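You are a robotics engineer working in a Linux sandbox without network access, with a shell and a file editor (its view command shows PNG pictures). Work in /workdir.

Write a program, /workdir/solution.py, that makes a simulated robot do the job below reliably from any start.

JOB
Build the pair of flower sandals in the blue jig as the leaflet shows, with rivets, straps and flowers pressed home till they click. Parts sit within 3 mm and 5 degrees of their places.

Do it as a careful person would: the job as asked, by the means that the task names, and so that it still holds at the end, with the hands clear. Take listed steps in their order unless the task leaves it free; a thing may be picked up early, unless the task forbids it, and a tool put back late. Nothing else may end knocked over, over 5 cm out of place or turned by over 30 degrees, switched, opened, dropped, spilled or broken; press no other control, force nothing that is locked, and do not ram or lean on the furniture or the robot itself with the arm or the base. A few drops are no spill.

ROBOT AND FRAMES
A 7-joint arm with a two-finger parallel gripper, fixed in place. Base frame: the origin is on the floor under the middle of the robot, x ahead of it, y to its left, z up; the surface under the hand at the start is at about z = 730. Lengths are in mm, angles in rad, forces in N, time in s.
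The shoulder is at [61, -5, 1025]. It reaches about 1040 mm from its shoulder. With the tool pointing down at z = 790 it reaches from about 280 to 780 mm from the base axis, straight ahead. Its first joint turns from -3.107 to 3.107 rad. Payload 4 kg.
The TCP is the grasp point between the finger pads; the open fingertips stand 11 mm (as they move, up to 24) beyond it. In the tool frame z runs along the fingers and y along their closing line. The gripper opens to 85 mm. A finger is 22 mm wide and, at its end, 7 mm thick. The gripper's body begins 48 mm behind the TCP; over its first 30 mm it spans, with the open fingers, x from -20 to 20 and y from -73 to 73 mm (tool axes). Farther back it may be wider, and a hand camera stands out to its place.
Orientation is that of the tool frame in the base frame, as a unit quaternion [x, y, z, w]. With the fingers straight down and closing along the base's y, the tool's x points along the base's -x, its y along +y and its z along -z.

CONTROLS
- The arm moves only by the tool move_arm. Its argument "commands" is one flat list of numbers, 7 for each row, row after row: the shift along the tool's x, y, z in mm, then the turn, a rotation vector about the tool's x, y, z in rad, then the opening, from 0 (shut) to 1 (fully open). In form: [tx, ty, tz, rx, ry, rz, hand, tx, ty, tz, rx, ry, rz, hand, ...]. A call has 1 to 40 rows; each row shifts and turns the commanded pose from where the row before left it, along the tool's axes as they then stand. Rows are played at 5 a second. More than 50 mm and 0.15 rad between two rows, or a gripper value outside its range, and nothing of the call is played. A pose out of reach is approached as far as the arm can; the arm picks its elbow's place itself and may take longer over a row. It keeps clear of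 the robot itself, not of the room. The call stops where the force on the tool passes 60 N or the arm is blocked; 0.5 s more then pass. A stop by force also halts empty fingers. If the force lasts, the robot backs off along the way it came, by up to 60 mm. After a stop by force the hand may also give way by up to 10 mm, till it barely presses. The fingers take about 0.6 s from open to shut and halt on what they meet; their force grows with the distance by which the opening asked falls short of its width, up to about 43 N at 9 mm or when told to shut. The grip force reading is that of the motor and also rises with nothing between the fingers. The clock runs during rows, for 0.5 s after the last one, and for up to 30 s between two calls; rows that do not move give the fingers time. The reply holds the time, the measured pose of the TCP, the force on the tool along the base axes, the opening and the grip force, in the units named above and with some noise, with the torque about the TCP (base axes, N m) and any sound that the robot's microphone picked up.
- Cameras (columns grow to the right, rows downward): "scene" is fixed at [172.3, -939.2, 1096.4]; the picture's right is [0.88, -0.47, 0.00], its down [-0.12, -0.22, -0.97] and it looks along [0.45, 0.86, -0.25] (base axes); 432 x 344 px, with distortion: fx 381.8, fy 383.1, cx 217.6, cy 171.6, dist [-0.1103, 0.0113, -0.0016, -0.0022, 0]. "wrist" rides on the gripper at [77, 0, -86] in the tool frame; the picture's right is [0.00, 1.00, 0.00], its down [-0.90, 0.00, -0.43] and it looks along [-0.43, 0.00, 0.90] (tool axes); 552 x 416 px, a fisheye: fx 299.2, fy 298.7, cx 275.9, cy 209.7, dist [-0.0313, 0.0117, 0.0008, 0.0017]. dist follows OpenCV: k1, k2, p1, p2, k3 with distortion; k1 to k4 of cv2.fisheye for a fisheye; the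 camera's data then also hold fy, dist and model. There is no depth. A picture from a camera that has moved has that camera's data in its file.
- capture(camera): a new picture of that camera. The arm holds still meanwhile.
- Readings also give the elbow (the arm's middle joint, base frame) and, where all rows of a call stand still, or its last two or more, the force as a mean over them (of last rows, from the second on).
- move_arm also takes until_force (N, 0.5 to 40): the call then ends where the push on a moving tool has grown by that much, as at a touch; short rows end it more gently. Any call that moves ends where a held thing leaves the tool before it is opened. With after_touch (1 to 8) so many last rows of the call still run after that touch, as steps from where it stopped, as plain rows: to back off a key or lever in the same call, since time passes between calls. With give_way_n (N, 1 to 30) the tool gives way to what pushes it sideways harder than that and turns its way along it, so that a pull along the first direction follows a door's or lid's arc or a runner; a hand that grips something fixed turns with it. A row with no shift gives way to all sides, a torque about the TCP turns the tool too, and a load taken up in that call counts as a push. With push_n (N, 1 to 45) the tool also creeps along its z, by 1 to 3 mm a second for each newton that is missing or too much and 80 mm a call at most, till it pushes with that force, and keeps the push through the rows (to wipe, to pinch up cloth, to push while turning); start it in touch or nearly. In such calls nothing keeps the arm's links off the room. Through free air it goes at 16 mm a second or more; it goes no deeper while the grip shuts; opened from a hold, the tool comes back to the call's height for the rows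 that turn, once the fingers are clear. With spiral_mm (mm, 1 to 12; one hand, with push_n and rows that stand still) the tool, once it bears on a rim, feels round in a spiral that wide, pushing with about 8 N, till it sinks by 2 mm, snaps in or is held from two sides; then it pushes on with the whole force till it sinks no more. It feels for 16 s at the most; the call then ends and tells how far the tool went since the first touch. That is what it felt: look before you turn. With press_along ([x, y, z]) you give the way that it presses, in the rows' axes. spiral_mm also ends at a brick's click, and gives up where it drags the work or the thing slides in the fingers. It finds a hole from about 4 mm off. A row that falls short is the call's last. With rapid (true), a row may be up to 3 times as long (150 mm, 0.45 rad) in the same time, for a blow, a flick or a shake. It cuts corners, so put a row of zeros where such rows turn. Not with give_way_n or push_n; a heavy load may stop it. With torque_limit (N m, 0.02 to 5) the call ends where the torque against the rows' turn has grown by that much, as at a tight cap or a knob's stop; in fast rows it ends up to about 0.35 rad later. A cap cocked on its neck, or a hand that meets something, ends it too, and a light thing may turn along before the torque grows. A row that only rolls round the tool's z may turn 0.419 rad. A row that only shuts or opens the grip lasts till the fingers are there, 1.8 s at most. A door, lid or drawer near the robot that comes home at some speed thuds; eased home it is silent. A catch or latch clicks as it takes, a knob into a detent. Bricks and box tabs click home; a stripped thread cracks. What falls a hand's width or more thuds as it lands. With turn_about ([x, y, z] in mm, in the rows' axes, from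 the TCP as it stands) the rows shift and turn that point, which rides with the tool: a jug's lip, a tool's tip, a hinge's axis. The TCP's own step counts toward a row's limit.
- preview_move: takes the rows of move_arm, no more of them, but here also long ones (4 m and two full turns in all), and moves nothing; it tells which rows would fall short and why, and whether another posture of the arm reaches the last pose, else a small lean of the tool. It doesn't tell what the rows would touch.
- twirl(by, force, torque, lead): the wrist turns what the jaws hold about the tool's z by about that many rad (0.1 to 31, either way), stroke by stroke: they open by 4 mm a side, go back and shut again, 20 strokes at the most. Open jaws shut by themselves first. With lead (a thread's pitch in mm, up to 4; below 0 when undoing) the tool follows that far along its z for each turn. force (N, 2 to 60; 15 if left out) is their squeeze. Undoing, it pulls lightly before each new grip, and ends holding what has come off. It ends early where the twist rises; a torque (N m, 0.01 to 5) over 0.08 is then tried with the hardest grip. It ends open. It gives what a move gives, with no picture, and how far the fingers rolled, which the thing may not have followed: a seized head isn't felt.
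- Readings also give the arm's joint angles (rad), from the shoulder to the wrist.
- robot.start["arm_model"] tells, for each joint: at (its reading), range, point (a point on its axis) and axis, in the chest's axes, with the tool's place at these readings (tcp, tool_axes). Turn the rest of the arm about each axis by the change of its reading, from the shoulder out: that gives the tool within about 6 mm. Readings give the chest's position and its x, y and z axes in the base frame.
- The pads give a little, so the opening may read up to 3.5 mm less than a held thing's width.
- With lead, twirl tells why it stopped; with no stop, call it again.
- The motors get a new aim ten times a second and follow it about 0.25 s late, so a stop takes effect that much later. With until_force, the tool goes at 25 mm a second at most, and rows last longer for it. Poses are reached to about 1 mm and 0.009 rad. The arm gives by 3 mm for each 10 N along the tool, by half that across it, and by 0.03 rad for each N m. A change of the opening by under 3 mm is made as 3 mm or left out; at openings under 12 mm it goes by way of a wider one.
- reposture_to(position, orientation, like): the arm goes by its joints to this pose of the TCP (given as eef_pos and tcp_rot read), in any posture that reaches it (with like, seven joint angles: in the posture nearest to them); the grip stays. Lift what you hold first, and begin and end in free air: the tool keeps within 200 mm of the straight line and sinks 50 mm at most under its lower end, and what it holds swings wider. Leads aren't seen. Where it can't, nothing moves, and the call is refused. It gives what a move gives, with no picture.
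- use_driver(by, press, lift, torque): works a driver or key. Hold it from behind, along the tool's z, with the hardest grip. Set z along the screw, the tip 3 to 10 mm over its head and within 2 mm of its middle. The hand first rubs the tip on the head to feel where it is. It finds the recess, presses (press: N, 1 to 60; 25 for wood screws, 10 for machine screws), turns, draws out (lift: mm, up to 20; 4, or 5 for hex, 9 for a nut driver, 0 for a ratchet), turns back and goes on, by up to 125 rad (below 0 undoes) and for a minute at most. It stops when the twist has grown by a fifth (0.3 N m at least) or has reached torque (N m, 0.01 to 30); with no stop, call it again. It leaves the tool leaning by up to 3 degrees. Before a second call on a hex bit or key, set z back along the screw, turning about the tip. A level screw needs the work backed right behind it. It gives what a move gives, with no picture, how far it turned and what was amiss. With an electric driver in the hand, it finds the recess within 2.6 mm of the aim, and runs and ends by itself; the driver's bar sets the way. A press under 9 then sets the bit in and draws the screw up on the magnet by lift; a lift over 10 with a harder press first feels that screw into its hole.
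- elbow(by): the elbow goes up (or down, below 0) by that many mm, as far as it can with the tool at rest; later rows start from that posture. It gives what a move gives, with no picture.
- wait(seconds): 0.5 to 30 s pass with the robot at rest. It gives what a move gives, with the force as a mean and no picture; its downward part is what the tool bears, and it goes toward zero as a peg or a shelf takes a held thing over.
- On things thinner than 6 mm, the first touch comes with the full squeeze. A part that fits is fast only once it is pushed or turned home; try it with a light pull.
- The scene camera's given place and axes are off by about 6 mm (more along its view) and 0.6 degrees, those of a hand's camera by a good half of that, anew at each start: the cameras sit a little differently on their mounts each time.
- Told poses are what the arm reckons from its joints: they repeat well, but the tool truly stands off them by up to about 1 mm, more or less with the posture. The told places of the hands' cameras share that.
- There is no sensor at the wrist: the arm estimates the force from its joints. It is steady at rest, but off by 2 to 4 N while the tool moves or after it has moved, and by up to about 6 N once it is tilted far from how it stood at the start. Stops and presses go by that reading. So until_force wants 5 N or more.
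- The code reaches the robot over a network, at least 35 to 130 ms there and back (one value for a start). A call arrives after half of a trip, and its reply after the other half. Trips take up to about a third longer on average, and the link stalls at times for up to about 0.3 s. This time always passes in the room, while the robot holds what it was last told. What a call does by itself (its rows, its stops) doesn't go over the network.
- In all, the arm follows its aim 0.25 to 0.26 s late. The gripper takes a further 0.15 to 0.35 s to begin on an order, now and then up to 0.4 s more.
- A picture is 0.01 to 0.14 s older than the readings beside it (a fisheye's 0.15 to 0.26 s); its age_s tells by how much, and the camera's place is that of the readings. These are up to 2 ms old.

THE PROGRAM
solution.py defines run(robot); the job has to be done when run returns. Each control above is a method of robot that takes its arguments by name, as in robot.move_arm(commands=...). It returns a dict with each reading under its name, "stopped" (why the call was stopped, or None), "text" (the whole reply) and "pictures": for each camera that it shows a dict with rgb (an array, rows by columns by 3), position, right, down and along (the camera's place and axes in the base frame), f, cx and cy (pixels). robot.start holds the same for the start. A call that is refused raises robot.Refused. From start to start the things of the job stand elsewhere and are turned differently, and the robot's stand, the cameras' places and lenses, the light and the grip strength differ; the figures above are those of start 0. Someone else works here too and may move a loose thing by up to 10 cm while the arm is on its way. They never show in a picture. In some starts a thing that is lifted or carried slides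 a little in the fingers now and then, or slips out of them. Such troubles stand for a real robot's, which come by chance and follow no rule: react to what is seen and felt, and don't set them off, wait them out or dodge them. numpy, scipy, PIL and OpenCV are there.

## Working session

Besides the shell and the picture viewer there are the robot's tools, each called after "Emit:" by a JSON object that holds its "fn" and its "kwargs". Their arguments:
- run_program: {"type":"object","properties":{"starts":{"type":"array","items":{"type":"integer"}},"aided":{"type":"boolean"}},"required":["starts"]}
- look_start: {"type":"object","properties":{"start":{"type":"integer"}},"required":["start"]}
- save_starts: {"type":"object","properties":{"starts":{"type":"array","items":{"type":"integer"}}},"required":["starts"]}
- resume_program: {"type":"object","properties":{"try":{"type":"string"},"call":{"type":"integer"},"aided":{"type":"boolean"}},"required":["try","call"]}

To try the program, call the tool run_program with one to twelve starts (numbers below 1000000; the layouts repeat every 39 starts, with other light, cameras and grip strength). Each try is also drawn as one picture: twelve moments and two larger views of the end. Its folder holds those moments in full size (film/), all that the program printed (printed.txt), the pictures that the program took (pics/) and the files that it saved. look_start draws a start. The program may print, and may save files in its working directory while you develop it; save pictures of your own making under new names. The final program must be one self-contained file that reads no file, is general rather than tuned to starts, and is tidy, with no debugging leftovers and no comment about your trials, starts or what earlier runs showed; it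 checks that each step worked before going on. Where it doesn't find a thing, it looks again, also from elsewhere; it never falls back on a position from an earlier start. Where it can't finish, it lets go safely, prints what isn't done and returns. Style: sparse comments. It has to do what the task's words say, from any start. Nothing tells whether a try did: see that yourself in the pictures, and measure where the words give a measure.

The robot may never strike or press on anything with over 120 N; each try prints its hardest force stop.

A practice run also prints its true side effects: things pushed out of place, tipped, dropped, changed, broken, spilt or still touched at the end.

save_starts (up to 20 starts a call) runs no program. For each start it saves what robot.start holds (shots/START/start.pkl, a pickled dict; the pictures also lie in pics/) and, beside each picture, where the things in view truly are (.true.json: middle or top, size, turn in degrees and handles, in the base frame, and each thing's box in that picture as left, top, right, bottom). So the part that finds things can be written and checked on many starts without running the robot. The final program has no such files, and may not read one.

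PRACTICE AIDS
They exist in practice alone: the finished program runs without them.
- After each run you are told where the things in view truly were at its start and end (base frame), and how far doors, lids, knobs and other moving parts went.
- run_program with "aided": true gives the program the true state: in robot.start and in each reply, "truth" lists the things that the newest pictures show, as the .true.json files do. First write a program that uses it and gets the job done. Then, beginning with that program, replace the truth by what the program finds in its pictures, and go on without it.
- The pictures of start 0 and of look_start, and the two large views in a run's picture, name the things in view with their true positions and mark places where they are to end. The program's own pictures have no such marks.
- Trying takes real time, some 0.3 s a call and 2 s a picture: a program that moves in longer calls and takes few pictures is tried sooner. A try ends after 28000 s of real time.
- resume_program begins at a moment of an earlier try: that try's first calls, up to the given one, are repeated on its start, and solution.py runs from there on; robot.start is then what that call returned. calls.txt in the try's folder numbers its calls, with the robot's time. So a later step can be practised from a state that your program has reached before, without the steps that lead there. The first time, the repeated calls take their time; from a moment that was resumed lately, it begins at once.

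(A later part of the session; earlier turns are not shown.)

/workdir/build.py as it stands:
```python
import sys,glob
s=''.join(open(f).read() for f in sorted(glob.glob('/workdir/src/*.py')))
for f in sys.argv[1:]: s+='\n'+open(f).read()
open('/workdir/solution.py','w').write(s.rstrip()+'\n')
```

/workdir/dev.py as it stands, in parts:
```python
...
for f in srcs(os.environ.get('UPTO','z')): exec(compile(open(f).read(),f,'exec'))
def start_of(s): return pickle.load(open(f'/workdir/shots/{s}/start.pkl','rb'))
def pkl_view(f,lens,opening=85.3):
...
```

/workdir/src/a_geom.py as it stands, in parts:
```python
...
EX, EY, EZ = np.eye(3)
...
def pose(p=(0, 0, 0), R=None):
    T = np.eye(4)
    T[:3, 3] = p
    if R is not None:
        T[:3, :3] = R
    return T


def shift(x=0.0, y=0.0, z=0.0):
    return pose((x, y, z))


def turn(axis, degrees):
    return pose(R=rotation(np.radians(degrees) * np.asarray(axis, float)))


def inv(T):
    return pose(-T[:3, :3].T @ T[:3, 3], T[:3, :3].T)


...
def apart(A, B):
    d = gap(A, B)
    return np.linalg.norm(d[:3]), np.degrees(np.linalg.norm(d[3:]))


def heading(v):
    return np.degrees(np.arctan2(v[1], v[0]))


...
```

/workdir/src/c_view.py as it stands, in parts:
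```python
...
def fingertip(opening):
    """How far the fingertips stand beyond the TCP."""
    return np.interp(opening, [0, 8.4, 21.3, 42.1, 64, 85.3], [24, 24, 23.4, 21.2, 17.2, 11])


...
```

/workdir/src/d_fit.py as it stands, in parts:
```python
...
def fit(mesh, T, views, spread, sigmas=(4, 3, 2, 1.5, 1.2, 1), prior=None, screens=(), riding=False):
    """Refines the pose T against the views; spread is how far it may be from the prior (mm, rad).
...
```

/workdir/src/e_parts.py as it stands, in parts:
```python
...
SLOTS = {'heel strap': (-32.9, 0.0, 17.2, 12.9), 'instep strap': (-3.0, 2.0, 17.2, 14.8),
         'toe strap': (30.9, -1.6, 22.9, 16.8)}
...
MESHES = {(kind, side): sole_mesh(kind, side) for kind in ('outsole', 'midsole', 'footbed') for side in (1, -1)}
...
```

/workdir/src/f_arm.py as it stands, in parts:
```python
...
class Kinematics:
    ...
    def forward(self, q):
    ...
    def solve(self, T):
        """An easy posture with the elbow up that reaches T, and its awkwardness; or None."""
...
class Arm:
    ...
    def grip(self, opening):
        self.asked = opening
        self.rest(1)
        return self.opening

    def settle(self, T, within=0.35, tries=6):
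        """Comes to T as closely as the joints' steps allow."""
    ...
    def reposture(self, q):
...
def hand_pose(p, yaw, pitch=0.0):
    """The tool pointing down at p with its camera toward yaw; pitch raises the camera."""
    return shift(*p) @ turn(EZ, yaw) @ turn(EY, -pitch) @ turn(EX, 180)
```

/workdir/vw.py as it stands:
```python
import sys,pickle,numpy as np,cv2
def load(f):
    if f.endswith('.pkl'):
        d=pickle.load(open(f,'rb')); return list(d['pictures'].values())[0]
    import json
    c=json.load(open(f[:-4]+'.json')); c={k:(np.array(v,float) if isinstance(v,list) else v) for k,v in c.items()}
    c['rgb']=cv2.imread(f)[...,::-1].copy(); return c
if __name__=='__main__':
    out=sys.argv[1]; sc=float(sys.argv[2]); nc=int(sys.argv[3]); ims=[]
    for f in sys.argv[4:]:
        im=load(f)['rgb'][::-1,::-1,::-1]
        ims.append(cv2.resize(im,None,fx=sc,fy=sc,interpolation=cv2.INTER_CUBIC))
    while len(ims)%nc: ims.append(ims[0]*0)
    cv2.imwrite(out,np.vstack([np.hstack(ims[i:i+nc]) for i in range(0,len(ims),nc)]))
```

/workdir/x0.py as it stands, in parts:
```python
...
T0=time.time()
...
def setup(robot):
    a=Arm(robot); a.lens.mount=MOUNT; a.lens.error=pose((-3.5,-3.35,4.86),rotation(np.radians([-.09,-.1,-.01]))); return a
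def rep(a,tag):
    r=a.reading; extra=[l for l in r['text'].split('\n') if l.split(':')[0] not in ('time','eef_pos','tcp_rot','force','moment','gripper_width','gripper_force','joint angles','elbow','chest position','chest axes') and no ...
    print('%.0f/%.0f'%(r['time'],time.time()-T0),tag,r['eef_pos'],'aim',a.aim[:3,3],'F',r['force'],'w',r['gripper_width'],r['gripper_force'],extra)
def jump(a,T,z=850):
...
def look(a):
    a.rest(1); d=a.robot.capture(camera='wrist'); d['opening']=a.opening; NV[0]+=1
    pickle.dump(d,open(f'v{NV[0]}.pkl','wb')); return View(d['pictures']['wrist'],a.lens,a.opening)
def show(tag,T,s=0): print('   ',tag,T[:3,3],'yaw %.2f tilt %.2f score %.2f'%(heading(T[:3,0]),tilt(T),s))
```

Emit:
{"fn": "resume_program", "kwargs": {"try": "007_start1", "call": 220}}

```text
start 1: the program ran to its end; ended at 294 s after 45 calls; force stops 0; side effects: none; picture: runs/008_start1/film.png
truly, at the start (base frame, mm): left outsole middle [585.0, 225.0, 755.0], turned -90.0 degrees; left midsole middle [585.0, 325.0, 743.0], turned -90.0 degrees; left footbed middle [585.0, 425.0, 743.0], turned -90.0 degrees; heel cushion middle [370.0, 110.0, 749.0], turned -90.0 degrees; right outsole middle [585.0, -115.0, 755.0], turned -90.0 degrees; right midsole middle [559.0, -205.0, 743.0], turned 93.0 degrees; right footbed middle [378.0, -319.0, 743.0], turned -10.0 degrees; heel cushion middle [370.0, 0.0, 749.0], turned -90.0 degrees; sole rivet middle [460.0, 121.0, 743.0], turned -176.0 degrees; sole rivet middle [389.0, 150.0, 743.0], turned 78.0 degrees; toe strap middle [384.0, 55.0, 748.0], turned 170.0 degrees; flower button middle [338.0, 328.0, 745.0], turned 97.0 degrees; instep strap middle [332.0, 283.0, 747.0],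 turned -19.0 degrees; heel strap middle [446.0, 454.0, 747.0], turned 14.0 degrees; sole rivet middle [453.0, 208.0, 743.0], turned -158.0 degrees; sole rivet middle [398.0, -40.0, 743.0], turned -33.0 degrees
truly, at the end (base frame, mm): left outsole middle [573.0, 106.0, 769.0], turned -91.0 degrees; left midsole middle [573.0, 106.0, 765.0], turned -92.0 degrees; left footbed middle [573.0, 106.0, 773.0], turned -91.0 degrees; heel cushion middle [532.0, 107.0, 779.0], turned -90.0 degrees; right outsole middle [586.0, -115.0, 755.0], turned -90.0 degrees; right midsole middle [559.0, -205.0, 743.0], turned 94.0 degrees; right footbed middle [378.0, -318.0, 743.0], turned -9.0 degrees; heel cushion middle [370.0, 0.0, 749.0], turned -90.0 degrees; sole rivet middle [532.0, 107.0, 785.0], turned -176.0 degrees; sole rivet middle [389.0, 150.0, 743.0], turned 78.0 degrees; toe strap middle [384.0, 55.0, 748.0], turned 170.0 degrees; flower button middle [338.0, 328.0, 745.0], turned 98.0 degrees; instep strap middle [332.0, 283.0, 747.0], turned -18.0 degrees; heel strap middle [526.0, 108.0, 790.0], turned -92.0 degrees; sole rivet middle [606.0, 105.0, 781.0], turned -157.0 degrees; sole rivet middle [398.0, -40.0, 743.0], turned -33.0 degrees
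809.6] aim [605.5 105.8 809.6] F [-2.8, -0.2, 5.5] w 0.0 29.5 ['heard: snap', "stopped in row 6: the force on the tool changed by as much as was asked; the commanded pose now lies on the row's line, as far along as the tool got"]
243/285 rivet up [605.1, 105.7, 823.0] aim [605.5 105.8 824.6] F [0.0, 1.3, 0.0] w 0.0 31.6 []
245/287 rivet above [531.7, 107.0, 818.6] aim [531.91 107.01 818.3 ] F [-1.2, 0.1, 0.5] w 0.0 31.3 []
247/295 rivet pressed [531.8, 106.3, 813.3] aim [531.8 106.3 813.3] F [-3.4, -1.8, 3.0] w 0.0 29.6 ['heard: snap', "stopped in row 6: the force on the tool changed by as much as was asked; the commanded pose now lies on the row's line, as far along as the tool got"]
248/298 rivet up [532.3, 107.4, 826.8] aim [531.8 106.3 828.3] F [-0.7, -0.7, -0.3] w 0.0 31.7 []
    footbed [569.24 106.87 769.39] yaw -1.50 tilt 0.00 score 0.70
posture True [-0.55  0.29 -1.   -0.03  1.2  -0.47 -0.91]
    heel [440.77 475.89 744.11] yaw 103.21 tilt 50.35 score 0.74
267/311 at [447.8, 446.5, 768.1] aim [448.15 446.41 767.99] F [-1.8, -3.9, 0.7] w 59.9 0.0 []
269/321 grip [446.7, 449.0, 770.9] aim [448.15 446.41 767.99] F [-4.3, -1.6, 5.4] w 39.2 19.1 ['mean force: [-3.69, -2.53, 3.77]']
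270/330 grip [446.6, 449.0, 771.0] aim [448.15 446.41 767.99] F [-4.4, -1.5, 5.8] w 39.2 30.9 ['mean force: [-4.39, -1.59, 5.78]']
271/335 lift [447.8, 445.8, 817.8] aim [448.15 446.41 817.99] F [-3.1, -4.2, 1.1] w 38.9 30.8 []
posture True [ 0.51  0.12  0.85  0.03 -0.63  0.14  0.53]
    in hand [ 1.21  1.32 -0.88] yaw 5.19 tilt 1.20 score 0.67
284/350 hover [538.1, 107.8, 819.4] aim [538.37 107.91 819.59] F [0.9, 0.3, 0.3] w 38.9 29.9 []
[538.37 107.91 808.59]
287/362 down [538.7, 107.6, 809.9] aim [538.7 107.6 809.9] F [0.1, 1.0, 1.3] w 38.9 30.5 ["stopped in row 7: the force on the tool changed by as much as was asked; the commanded pose now lies on the row's line, as far along as the tool got"]
289/379 down2 [539.0, 107.9, 809.0] aim [539.  107.9 809. ] F [-0.8, 1.4, 4.3] w 38.3 29.2 ["stopped in row 5: the force on the tool changed by as much as was asked; the commanded pose now lies on the row's line, as far along as the tool got"]
292/392 open [538.4, 107.8, 808.0] aim [539.  107.9 809. ] F [0.4, 1.4, 0.5] w 47.5 0.0 ['mean force: [0.13, 1.52, 1.84]']
293/392 up [538.2, 108.0, 853.0] aim [539.  107.9 854. ] F [-1.0, -0.3, -1.2] w 47.5 0.1 []
    placed [536.9  107.43 771.07] yaw -2.22 tilt 0.49 score 0.61
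    goal [536.35 107.73 769.39] yaw -1.50 tilt 0.00 score 0.00
```

```bash
cd /workdir; cat runs/008_start1/printed.txt | cut -c1-200 | head -8; python3 vw.py v/a.png 1 4 runs/008_start1/v{1,2,3,4,5,6,7}.pkl
```

```text
236/267 start [604.9, 105.5, 815.4] aim [604.9 105.5 815.4] F [-1.4, 0.7, -0.7] w 60.5 0.0 ['taken']
240/270 rivet above [605.9, 105.6, 814.3] aim [605.49 105.59 814.3 ] F [-0.6, -0.3, 0.4] w 0.0 32.0 []
242/281 rivet pressed [605.5, 105.8, 809.6] aim [605.5 105.8 809.6] F [-2.8, -0.2, 5.5] w 0.0 29.5 ['heard: snap', "stopped in row 6: the force on the tool changed by as much as was asked; the command
243/285 rivet up [605.1, 105.7, 823.0] aim [605.5 105.8 824.6] F [0.0, 1.3, 0.0] w 0.0 31.6 []
245/287 rivet above [531.7, 107.0, 818.6] aim [531.91 107.01 818.3 ] F [-1.2, 0.1, 0.5] w 0.0 31.3 []
247/295 rivet pressed [531.8, 106.3, 813.3] aim [531.8 106.3 813.3] F [-3.4, -1.8, 3.0] w 0.0 29.6 ['heard: snap', "stopped in row 6: the force on the tool changed by as much as was asked; the command
248/298 rivet up [532.3, 107.4, 826.8] aim [531.8 106.3 828.3] F [-0.7, -0.7, -0.3] w 0.0 31.7 []
    footbed [569.24 106.87 769.39] yaw -1.50 tilt 0.00 score 0.70
```

View /workdir/v/a.png

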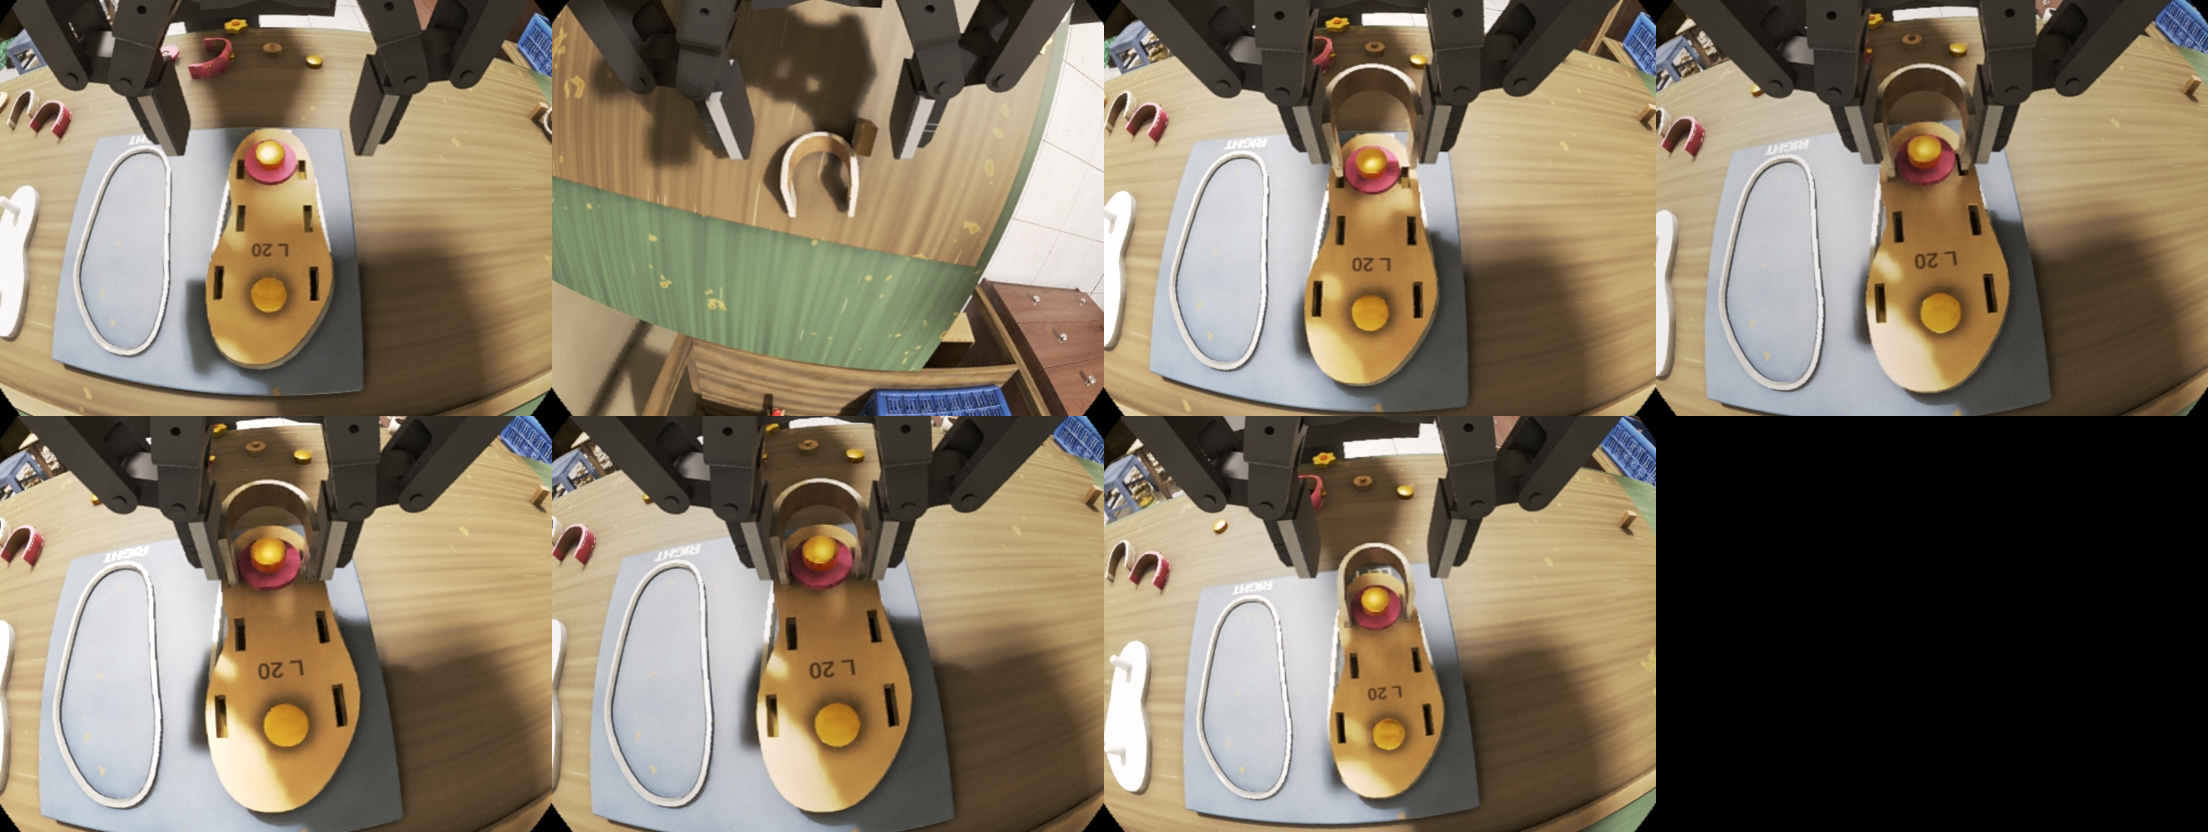

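```bash
cd /workdir
cat > x4.py <<'E'
def press(a,T,tag,deep=30,f=40):
    a.run([shift(z=3)@T]); rep(a,tag+' above')
    a.run([shift(z=-deep)@T],5,until_force=f); rep(a,tag+' pressed')
    a.run([shift(z=15)@a.aim]); rep(a,tag+' up')
def grasp(x,z,lean,yaw,w): return shift(x,0,z)@turn(EY,lean)@hand_pose((0,0,fingertip(w)),yaw)
def pick(a,m,T,G,w,sq,spread):
    a.asked=w+20; jump(a,T@G@shift(z=-40),850); v=look(a); T,s=fit(m,T,[v],spread); show('seen',T,s)
    a.run([T@G@shift(z=-10)],15); a.settle(T@G); rep(a,'at'); a.grip(w-sq); rep(a,'grip'); H=inv(a.tool)@T
    a.run([shift(z=40)@a.aim],15); rep(a,'lift'); return H
def run(robot):
    a=setup(robot); rep(a,'start')
    F=shift(569.24,106.87,769.39)@turn(EZ,-1.5)
    x,y,_,_=SLOTS['heel strap']
    a.grip(27.5); press(a,F@shift(x,y,0)@grasp(-3,41.5,0,0,27.5),'heel'); look(a)
    for kind,T,w,top in (('instep strap',shift(339.3,305.4,746.1)@turn(EZ,70)@turn(EY,-86),38,46.3),('toe strap',shift(380.9,37.2,747.2)@turn(EZ,-99)@turn(EY,-86),49.2,37.5)):
        m=MESHES[kind,0]
        for lean,yaw in ((41,0),(50,180),(55,180),(60,180),(65,180)):
            G=grasp(0,1.5+11*np.sin(np.radians(lean)),lean,yaw,w)
            if a.kin.solve(T@G) and a.kin.solve(T@G@shift(z=-40)) and a.kin.solve(shift(z=90)@T@G@shift(z=-40)): break
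        print(kind,lean,yaw)
        H=pick(a,m,T,G,w,4,[2,2,.5,.02,.02,.05])
        for sy in (90,-90,135,-135,180,45,-45):
            S=shift(540,300,739.3)@turn(EZ,sy)
            if a.kin.solve(S@G) and a.kin.solve(shift(z=90)@S@G): break
        print('stage',sy)
        jump(a,shift(z=25)@S@inv(H),850); v=look(a)
        H2,s=fit(m,H,[v],[1,1,1,.03,.08,.03],riding=True); show('in hand',inv(H)@H2,s); H=H2
        a.run([shift(z=5)@S@inv(H)],10); a.run([shift(z=-3)@S@inv(H)],2,until_force=6); rep(a,'stand'); print((S@inv(H))[:3,3])
        a.grip(w+16); a.run([a.aim@shift(z=-40)],15); look(a)
        H=pick(a,m,S,grasp(0,8.5,0,0 if abs(sy)<100 else 180,w),w,4,[2,2,.2,.003,.003,.06])
        x,y,_,_=SLOTS[kind]; goal=F@shift(x,y,0)
        if abs(sy)>=100: goal=goal@turn(EZ,180)
        jump(a,shift(z=20)@goal@inv(H),860); v=look(a)
        H2,s=fit(m,H,[v],[1,1,1,.03,.08,.03],riding=True); show('in hand',inv(H)@H2,s); H=H2
        a.settle(shift(z=11)@goal@inv(H)); rep(a,'hover'); print((goal@inv(H))[:3,3])
        a.run([shift(z=-14)@a.aim],2,until_force=6); rep(a,'down'); look(a)
        a.grip(w+8); rep(a,'open'); a.run([shift(z=55)@a.aim],15); a.grip(0)
        press(a,goal@grasp(0,top+2,0,0 if abs(sy)<100 else 180,0),kind)
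        a.grip(70); v=look(a); T,s=fit(m,goal,[v],[1,1,3,.03,.03,.03]); show('placed',T,s); show('goal',goal)
    m=MESHES['flower',0]; w=24
    H=pick(a,m,shift(338,328.3,739.3)@turn(EZ,7.5),grasp(0,2,0,0,w),w,4,[2,2,.2,.003,.003,.2])
    goal=F@shift(x,y,33.4)
    jump(a,shift(z=15)@goal@inv(H),860); v=look(a)
    H2,s=fit(m,H,[v],[1,1,1,.03,.08,.08],riding=True); show('in hand',inv(H)@H2,s); H=H2
    a.settle(shift(z=7)@goal@inv(H)); rep(a,'hover'); print((goal@inv(H))[:3,3])
    a.run([shift(z=-14)@a.aim],2,until_force=6); rep(a,'down'); look(a)
    a.grip(w+8); rep(a,'open'); a.run([shift(z=25)@a.aim],15); look(a); a.grip(0)
    press(a,goal@grasp(0,14,0,0,0),'flower'); a.grip(70); look(a)
E
python3 build.py x0.py x4.py; tail -1 runs/008_start1/calls.txt
```

```text
265 293.6 s capture
```

Emit:
{"fn": "resume_program", "kwargs": {"try": "008_start1", "call": 265}}

```text
start 1: the program ran to its end; ended at 497 s after 161 calls; force stops 0; side effects: none; picture: runs/009_start1/film.png
truly, at the start (base frame, mm): left outsole middle [585.0, 225.0, 755.0], turned -90.0 degrees; left midsole middle [585.0, 325.0, 743.0], turned -90.0 degrees; left footbed middle [585.0, 425.0, 743.0], turned -90.0 degrees; heel cushion middle [370.0, 110.0, 749.0], turned -90.0 degrees; right outsole middle [585.0, -115.0, 755.0], turned -90.0 degrees; right midsole middle [559.0, -205.0, 743.0], turned 93.0 degrees; right footbed middle [378.0, -319.0, 743.0], turned -10.0 degrees; heel cushion middle [370.0, 0.0, 749.0], turned -90.0 degrees; sole rivet middle [460.0, 121.0, 743.0], turned -176.0 degrees; sole rivet middle [389.0, 150.0, 743.0], turned 78.0 degrees; toe strap middle [384.0, 55.0, 748.0], turned 170.0 degrees; flower button middle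 [338.0, 328.0, 745.0], turned 97.0 degrees; instep strap middle [332.0, 283.0, 747.0], turned -19.0 degrees; heel strap middle [446.0, 454.0, 747.0], turned 14.0 degrees; sole rivet middle [453.0, 208.0, 743.0], turned -158.0 degrees; sole rivet middle [398.0, -40.0, 743.0], turned -33.0 degrees
truly, at the end (base frame, mm): left outsole middle [573.0, 106.0, 769.0], turned -91.0 degrees; left midsole middle [573.0, 106.0, 765.0], turned -91.0 degrees; left footbed middle [573.0, 106.0, 773.0], turned -91.0 degrees; heel cushion middle [533.0, 107.0, 779.0], turned -91.0 degrees; right outsole middle [586.0, -115.0, 755.0], turned -90.0 degrees; right midsole middle [559.0, -205.0, 743.0], turned 94.0 degrees; right footbed middle [378.0, -318.0, 743.0], turned -9.0 degrees; heel cushion middle [370.0, 0.0, 749.0], turned -90.0 degrees; sole rivet middle [532.0, 107.0, 785.0], turned -176.0 degrees; sole rivet middle [389.0, 150.0, 743.0], turned 78.0 degrees; toe strap middle [601.0, 104.0, 788.0], turned -91.0 degrees; flower button middle [601.0, 104.0, 809.0], turned 88.0 degrees; instep strap middle [567.0, 109.0, 792.0], turned -92.0 degrees; heel strap middle [526.0, 108.0, 789.0], turned -91.0 degrees; sole rivet middle [606.0, 105.0, 781.0], turned -157.0 degrees; toe strap middle [439.0, -116.0, 748.0], turned -109.0 degrees
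over [598.6, 104.3, 808.4] aim [599.   104.34 808.17] F [-0.3, -0.3, -0.9] w 49.1 18.8 []
[599.   104.34 797.17]
445/368 down [599.4, 104.9, 799.0] aim [599.4 104.9 799. ] F [-0.6, -1.9, 0.8] w 49.1 19.0 ["stopped in row 7: the force on the tool changed by as much as was asked; the commanded pose now lies on the row's line, as far along as the tool got"]
447/379 open [599.4, 104.7, 798.2] aim [599.4 104.9 799. ] F [-0.2, -1.9, -0.7] w 57.2 0.2 ['mean force: [-0.18, -1.95, -0.19]']
451/381 toe strap above [600.1, 103.8, 835.2] aim [600.09 104.46 835.89] F [-2.4, 0.1, -0.2] w 0.0 31.0 []
453/392 toe strap pressed [601.8, 104.4, 829.8] aim [601.8 104.4 829.8] F [-2.6, -0.8, 7.5] w 0.0 29.7 ['heard: snap', "stopped in row 7: the force on the tool changed by as much as was asked; the commanded pose now lies on the row's line, as far along as the tool got"]
454/397 toe strap up [599.6, 104.9, 841.4] aim [599.6 104.9 841.4] F [-1.8, -1.0, 0.6] w 0.0 30.7 []
    placed [602.   104.72 770.84] yaw -0.74 tilt 0.44 score 0.50
    goal [600.09 104.46 769.39] yaw -1.50 tilt 0.00 score 0.00
    seen [338.27 328.44 739.29] yaw 7.76 tilt 0.01 score 0.72
469/409 at [338.5, 328.2, 764.9] aim [338.27 328.44 764.4 ] F [-0.3, -0.3, -0.2] w 44.0 0.1 []
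471/411 grip [338.5, 328.2, 764.9] aim [338.27 328.44 764.4 ] F [0.5, -0.1, -1.2] w 24.8 19.0 ['mean force: [0.22, -0.13, -0.7]']
472/412 lift [338.4, 328.0, 804.6] aim [338.27 328.44 804.4 ] F [0.0, 0.3, -0.3] w 24.8 18.8 []
    in hand [ 0.01 -0.4   0.4 ] yaw 0.43 tilt 0.75 score 0.43
484/426 hover [601.0, 104.5, 834.7] aim [600.59 104.69 835.  ] F [-0.8, -1.4, 0.0] w 24.8 19.5 []
[600.59 104.69 828.  ]
486/434 down [601.5, 104.1, 829.3] aim [601.5 104.1 829.3] F [-0.6, -0.5, 1.3] w 24.8 19.3 ["stopped in row 7: the force on the tool changed by as much as was asked; the commanded pose now lies on the row's line, as far along as the tool got"]
488/443 open [600.8, 104.9, 829.4] aim [601.5 104.1 829.3] F [-0.5, -0.7, 0.4] w 31.6 0.1 ['mean force: [-0.43, -0.69, 0.6]']
492/447 flower above [599.5, 104.3, 843.6] aim [600.09 104.46 843.79] F [-0.7, -0.1, -0.9] w 0.0 32.0 []
494/456 flower pressed [600.5, 104.1, 839.3] aim [600.5 104.1 839.3] F [-2.2, -1.2, 2.4] w 0.0 29.5 ['heard: snap', "stopped in row 7: the force on the tool changed by as much as was asked; the commanded pose now lies on the row's line, as far along as the tool got"]
495/460 flower up [598.8, 104.7, 852.4] aim [598.8 104.7 852.4] F [-0.6, -0.1, 0.8] w 0.0 31.7 []
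```

```bash
cd /workdir; cat runs/009_start1/printed.txt | cut -c1-150 | head -50; ls runs/009_start1/*.pkl | wc -l
```

```text
294/122 start [538.2, 107.6, 852.7] aim [538.2 107.6 852.7] F [-1.1, -0.2, -1.2] w 47.5 0.0 ['taken']
296/123 heel above [533.5, 108.6, 836.3] aim [533.35 107.81 836.63] F [-0.5, -0.3, -0.7] w 27.5 0.0 []
298/134 heel pressed [533.6, 109.0, 832.0] aim [533.6 109.  832. ] F [-2.5, 0.2, 4.7] w 17.6 0.7 ['heard: snap', "stopped in row 7: the force on the t
299/140 heel up [533.7, 108.4, 845.5] aim [533.6 109.  847. ] F [-1.3, 0.3, -0.7] w 28.1 0.1 []
instep strap 65 180
posture True [-0.25 -0.01 -0.31 -0.    0.16 -0.11 -0.17]
    seen [339.02 305.84 746.3 ] yaw 61.02 tilt 85.72 score 0.67
314/151 at [333.5, 287.4, 767.7] aim [333.43 287.59 767.39] F [-1.4, -2.6, 2.3] w 58.1 0.1 []
315/157 grip [333.3, 287.4, 767.9] aim [333.43 287.59 767.39] F [-1.3, -2.6, 2.3] w 37.5 19.0 ['mean force: [-1.33, -2.56, 2.34]']
317/160 lift [333.6, 287.1, 807.3] aim [333.43 287.59 807.39] F [-0.8, -1.4, 0.6] w 37.5 19.2 []
stage -90
posture True [-0.19  0.03 -0.3  -0.01  0.17  0.21 -0.07]
    in hand [-0.56 -0.28  0.29] yaw 1.15 tilt 0.24 score 0.58
334/191 stand [540.4, 279.9, 767.0] aim [540.4 279.9 767. ] F [-2.9, -5.2, -0.2] w 37.5 19.6 ["stopped in row 3: the force on the tool changed by as m
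[539.85 279.34 759.87]
    seen [540.91 298.58 739.37] yaw -90.72 tilt 0.17 score 0.64
356/226 at [541.4, 298.5, 769.7] aim [540.97 298.52 769.5 ] F [1.0, 0.8, 0.9] w 58.1 0.1 []
357/228 grip [541.3, 298.5, 769.6] aim [540.97 298.52 769.5 ] F [0.8, 0.7, 0.9] w 37.5 18.9 ['mean force: [0.83, 0.73, 0.81]']
358/230 lift [540.8, 299.1, 809.5] aim [540.97 298.52 809.5 ] F [0.2, 0.3, -0.1] w 37.5 18.3 []
posture True [-0.35  0.09 -0.61 -0.01  0.48  0.07 -0.38]
    in hand [-0.29  0.23  0.28] yaw 0.64 tilt 1.68 score 0.56
370/245 hover [565.7, 109.2, 810.7] aim [565.76 109.27 810.34] F [-0.1, 0.0, 1.4] w 37.5 19.1 []
[565.76 109.27 799.34]
372/254 down [565.7, 109.2, 801.3] aim [565.7 109.2 801.3] F [-0.9, -0.4, 3.6] w 37.5 18.8 ["stopped in row 7: the force on the tool changed by as muc
374/264 open [565.8, 109.2, 799.9] aim [565.7 109.2 801.3] F [-0.7, -0.9, 1.4] w 45.6 0.1 ['mean force: [-0.73, -0.65, 2.57]']
378/267 instep strap above [566.2, 108.6, 844.2] aim [566.29 108.95 844.69] F [-1.3, -0.2, -0.2] w 0.0 28.4 []
380/278 instep strap pressed [567.0, 109.0, 839.4] aim [567.  109.  839.4] F [-1.3, -0.9, 2.7] w 0.0 30.0 ['heard: snap', "stopped in row 7: the force
381/281 instep strap up [566.1, 108.8, 853.3] aim [567.  109.  854.4] F [-0.6, -0.3, 0.0] w 0.0 28.2 []
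    placed [566.62 108.21 771.51] yaw -2.73 tilt 2.92 score 0.56
    goal [566.29 108.95 769.39] yaw -1.50 tilt 0.00 score 0.00
toe strap 41 0
posture True [ 0.24  0.09  0.39  0.01 -0.26 -0.05  0.28]
    seen [381.36  37.37 747.14] yaw -101.08 tilt 86.04 score 0.70
395/293 at [385.5, 60.0, 761.8] aim [385.53  59.77 761.8 ] F [4.6, 1.4, 0.1] w 70.5 0.0 []
397/295 grip [385.5, 60.1, 761.8] aim [385.53  59.77 761.8 ] F [4.4, 1.3, 0.3] w 49.1 19.5 ['mean force: [4.54, 1.35, 0.23]']
398/299 lift [385.0, 59.7, 802.1] aim [385.53  59.77 801.8 ] F [4.8, 1.3, -0.3] w 49.1 19.7 []
stage 90
posture True [-0.07  0.02 -0.34 -0.    0.28  0.05 -0.09]
    in hand [-0.13 -0.09 -0.85] yaw -0.41 tilt 0.95 score 0.67
412/319 stand [540.6, 313.0, 764.0] aim [539.83 312.75 761.42] F [2.3, 0.6, 4.2] w 49.1 19.3 []
[539.83 312.75 764.42]
posture True [-0.14  0.02 -0.28 -0.01  0.24  0.02 -0.18]
    seen [540.84 299.95 739.3 ] yaw 90.56 tilt 0.04 score 0.56
430/335 at [541.1, 299.6, 767.7] aim [540.84 299.97 767.71] F [-0.2, -0.5, 1.2] w 69.7 0.0 []
431/338 grip [541.0, 299.6, 767.5] aim [540.84 299.97 767.71] F [-0.2, -0.4, 1.2] w 49.1 18.3 ['mean force: [-0.19, -0.44, 1.15]']
432/340 lift [540.6, 299.4, 807.7] aim [540.84 299.97 807.71] F [-0.2, 1.0, -0.5] w 49.1 18.5 []
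posture True [ 0.21  0.01  0.38  0.02 -0.31  0.02  0.24]
    in hand [ 0.47 -0.52  0.41] yaw -0.15 tilt 1.16 score 0.51
443/353 hover [598.6, 104.3, 808.4] aim [599.   104.34 808.17] F [-0.3, -0.3, -0.9] w 49.1 18.8 []
[599.   104.34 797.17]
20
```

```bash
cd /workdir; python3 vw.py v/a.png 0.8 5 runs/009_start1/v{1,2,3,4,5,6,7,8,9,10,11,12,13,14,15,16,17,18,19,20}.pkl
```

```text
(no output)
```

View /workdir/v/a.png

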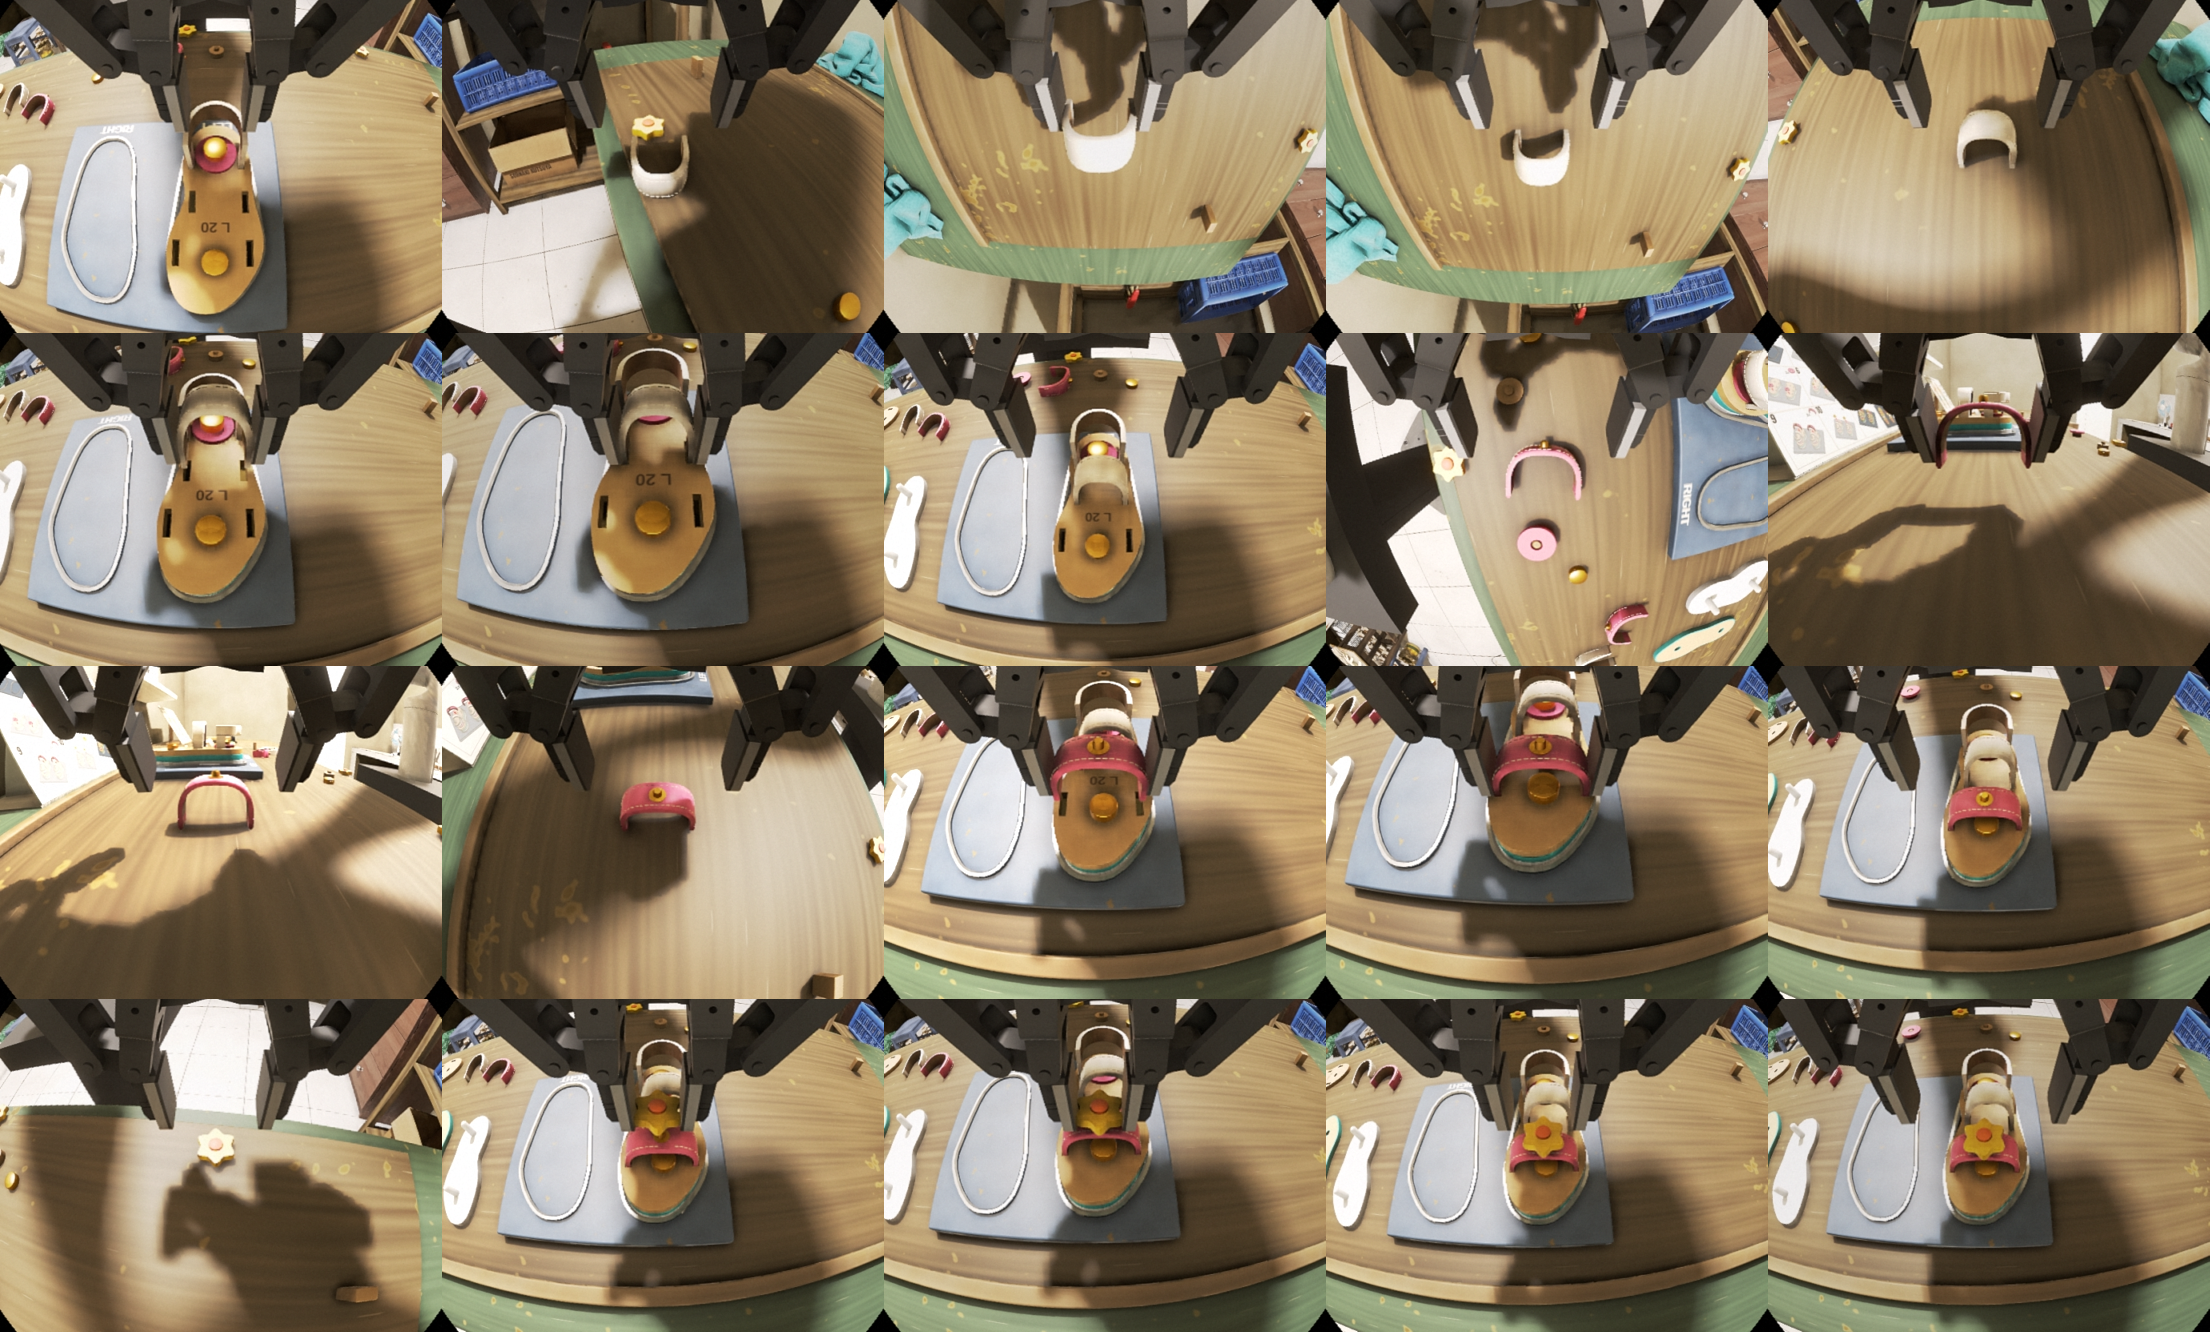

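```bash
cd /workdir
cat > x5.py <<'E'
def view_pose(a,target,distance,yaw,pitch,beta=12):
    R=hand_pose((0,0,0),yaw,pitch)[:3,:3]
    ray=R@np.array([-np.sin(np.radians(beta)),0,np.cos(np.radians(beta))])
    return pose(np.array(target)-distance*ray-R@a.lens.mount[:3,3],R)
def go(a,target,distance,dyaw=0,pitch=12,beta=12):
    yaw=heading(np.array(target)-a.kin.shoulder)+dyaw
    for dp in (0,8,-8,16,-16,24,32,40):
        T=view_pose(a,target,distance,yaw,pitch+dp,beta); s=a.kin.solve(T)
        if s: break
    else: print('no view',target); return
    q=s[0]; q0=a.joints; U=a.tool; t0=a.reading['time']
    n=int(np.abs(q-q0).max()/.1)+1; W=[]
    for k in range(1,n):
        X=a.kin.forward(q0+(q-q0)*k/n)[0]; X[2,3]=U[2,3]+(T[2,3]-U[2,3])*k/n; W.append(X)
    if MODE[0]: a.aim=T; ok=a.reposture(q)
    else: ok=a.run(W+[T],48)
    print('%.0f'%(time.time()-T0),MODE[0],ok,dp,'t %.1f'%(a.reading['time']-t0),'dq %.2f'%np.abs(q-q0).max(),'dev %.2f'%np.abs(a.joints-q).max(),'off %.1f %.1f'%apart(a.tool,T))
    look(a)
MODE=[1]
def run(robot):
    a=Arm(robot); a.asked=85.3; pickle.dump(dict(robot.start),open('start.pkl','wb'))
    go(a,(640,100,745),380)
    d=pickle.load(open('v1.pkl','rb'))
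    c=[t['centre'] for t in d['truth'] if t['name']=='heel cushion']
    if len(c)<2: c=[t['centre'] for t in robot.start['truth'] if t['name']=='heel cushion']
    J=np.mean(c,0)+(200.2,0,4.2); print(J)
    go(a,J,230,85,5); go(a,J,170,0,-8,15); go(a,J,230,-85,5); go(a,J,230,0,40)
    MODE[0]=0
    for x,y in ((20,-130),(20,-390),(-170,-390),(-170,-130),(-170,130),(-170,390),(20,390),(20,130)): go(a,J+(x,y,-8),290)
E
python3 build.py x0.py x5.py
```

```text
(no output)
```

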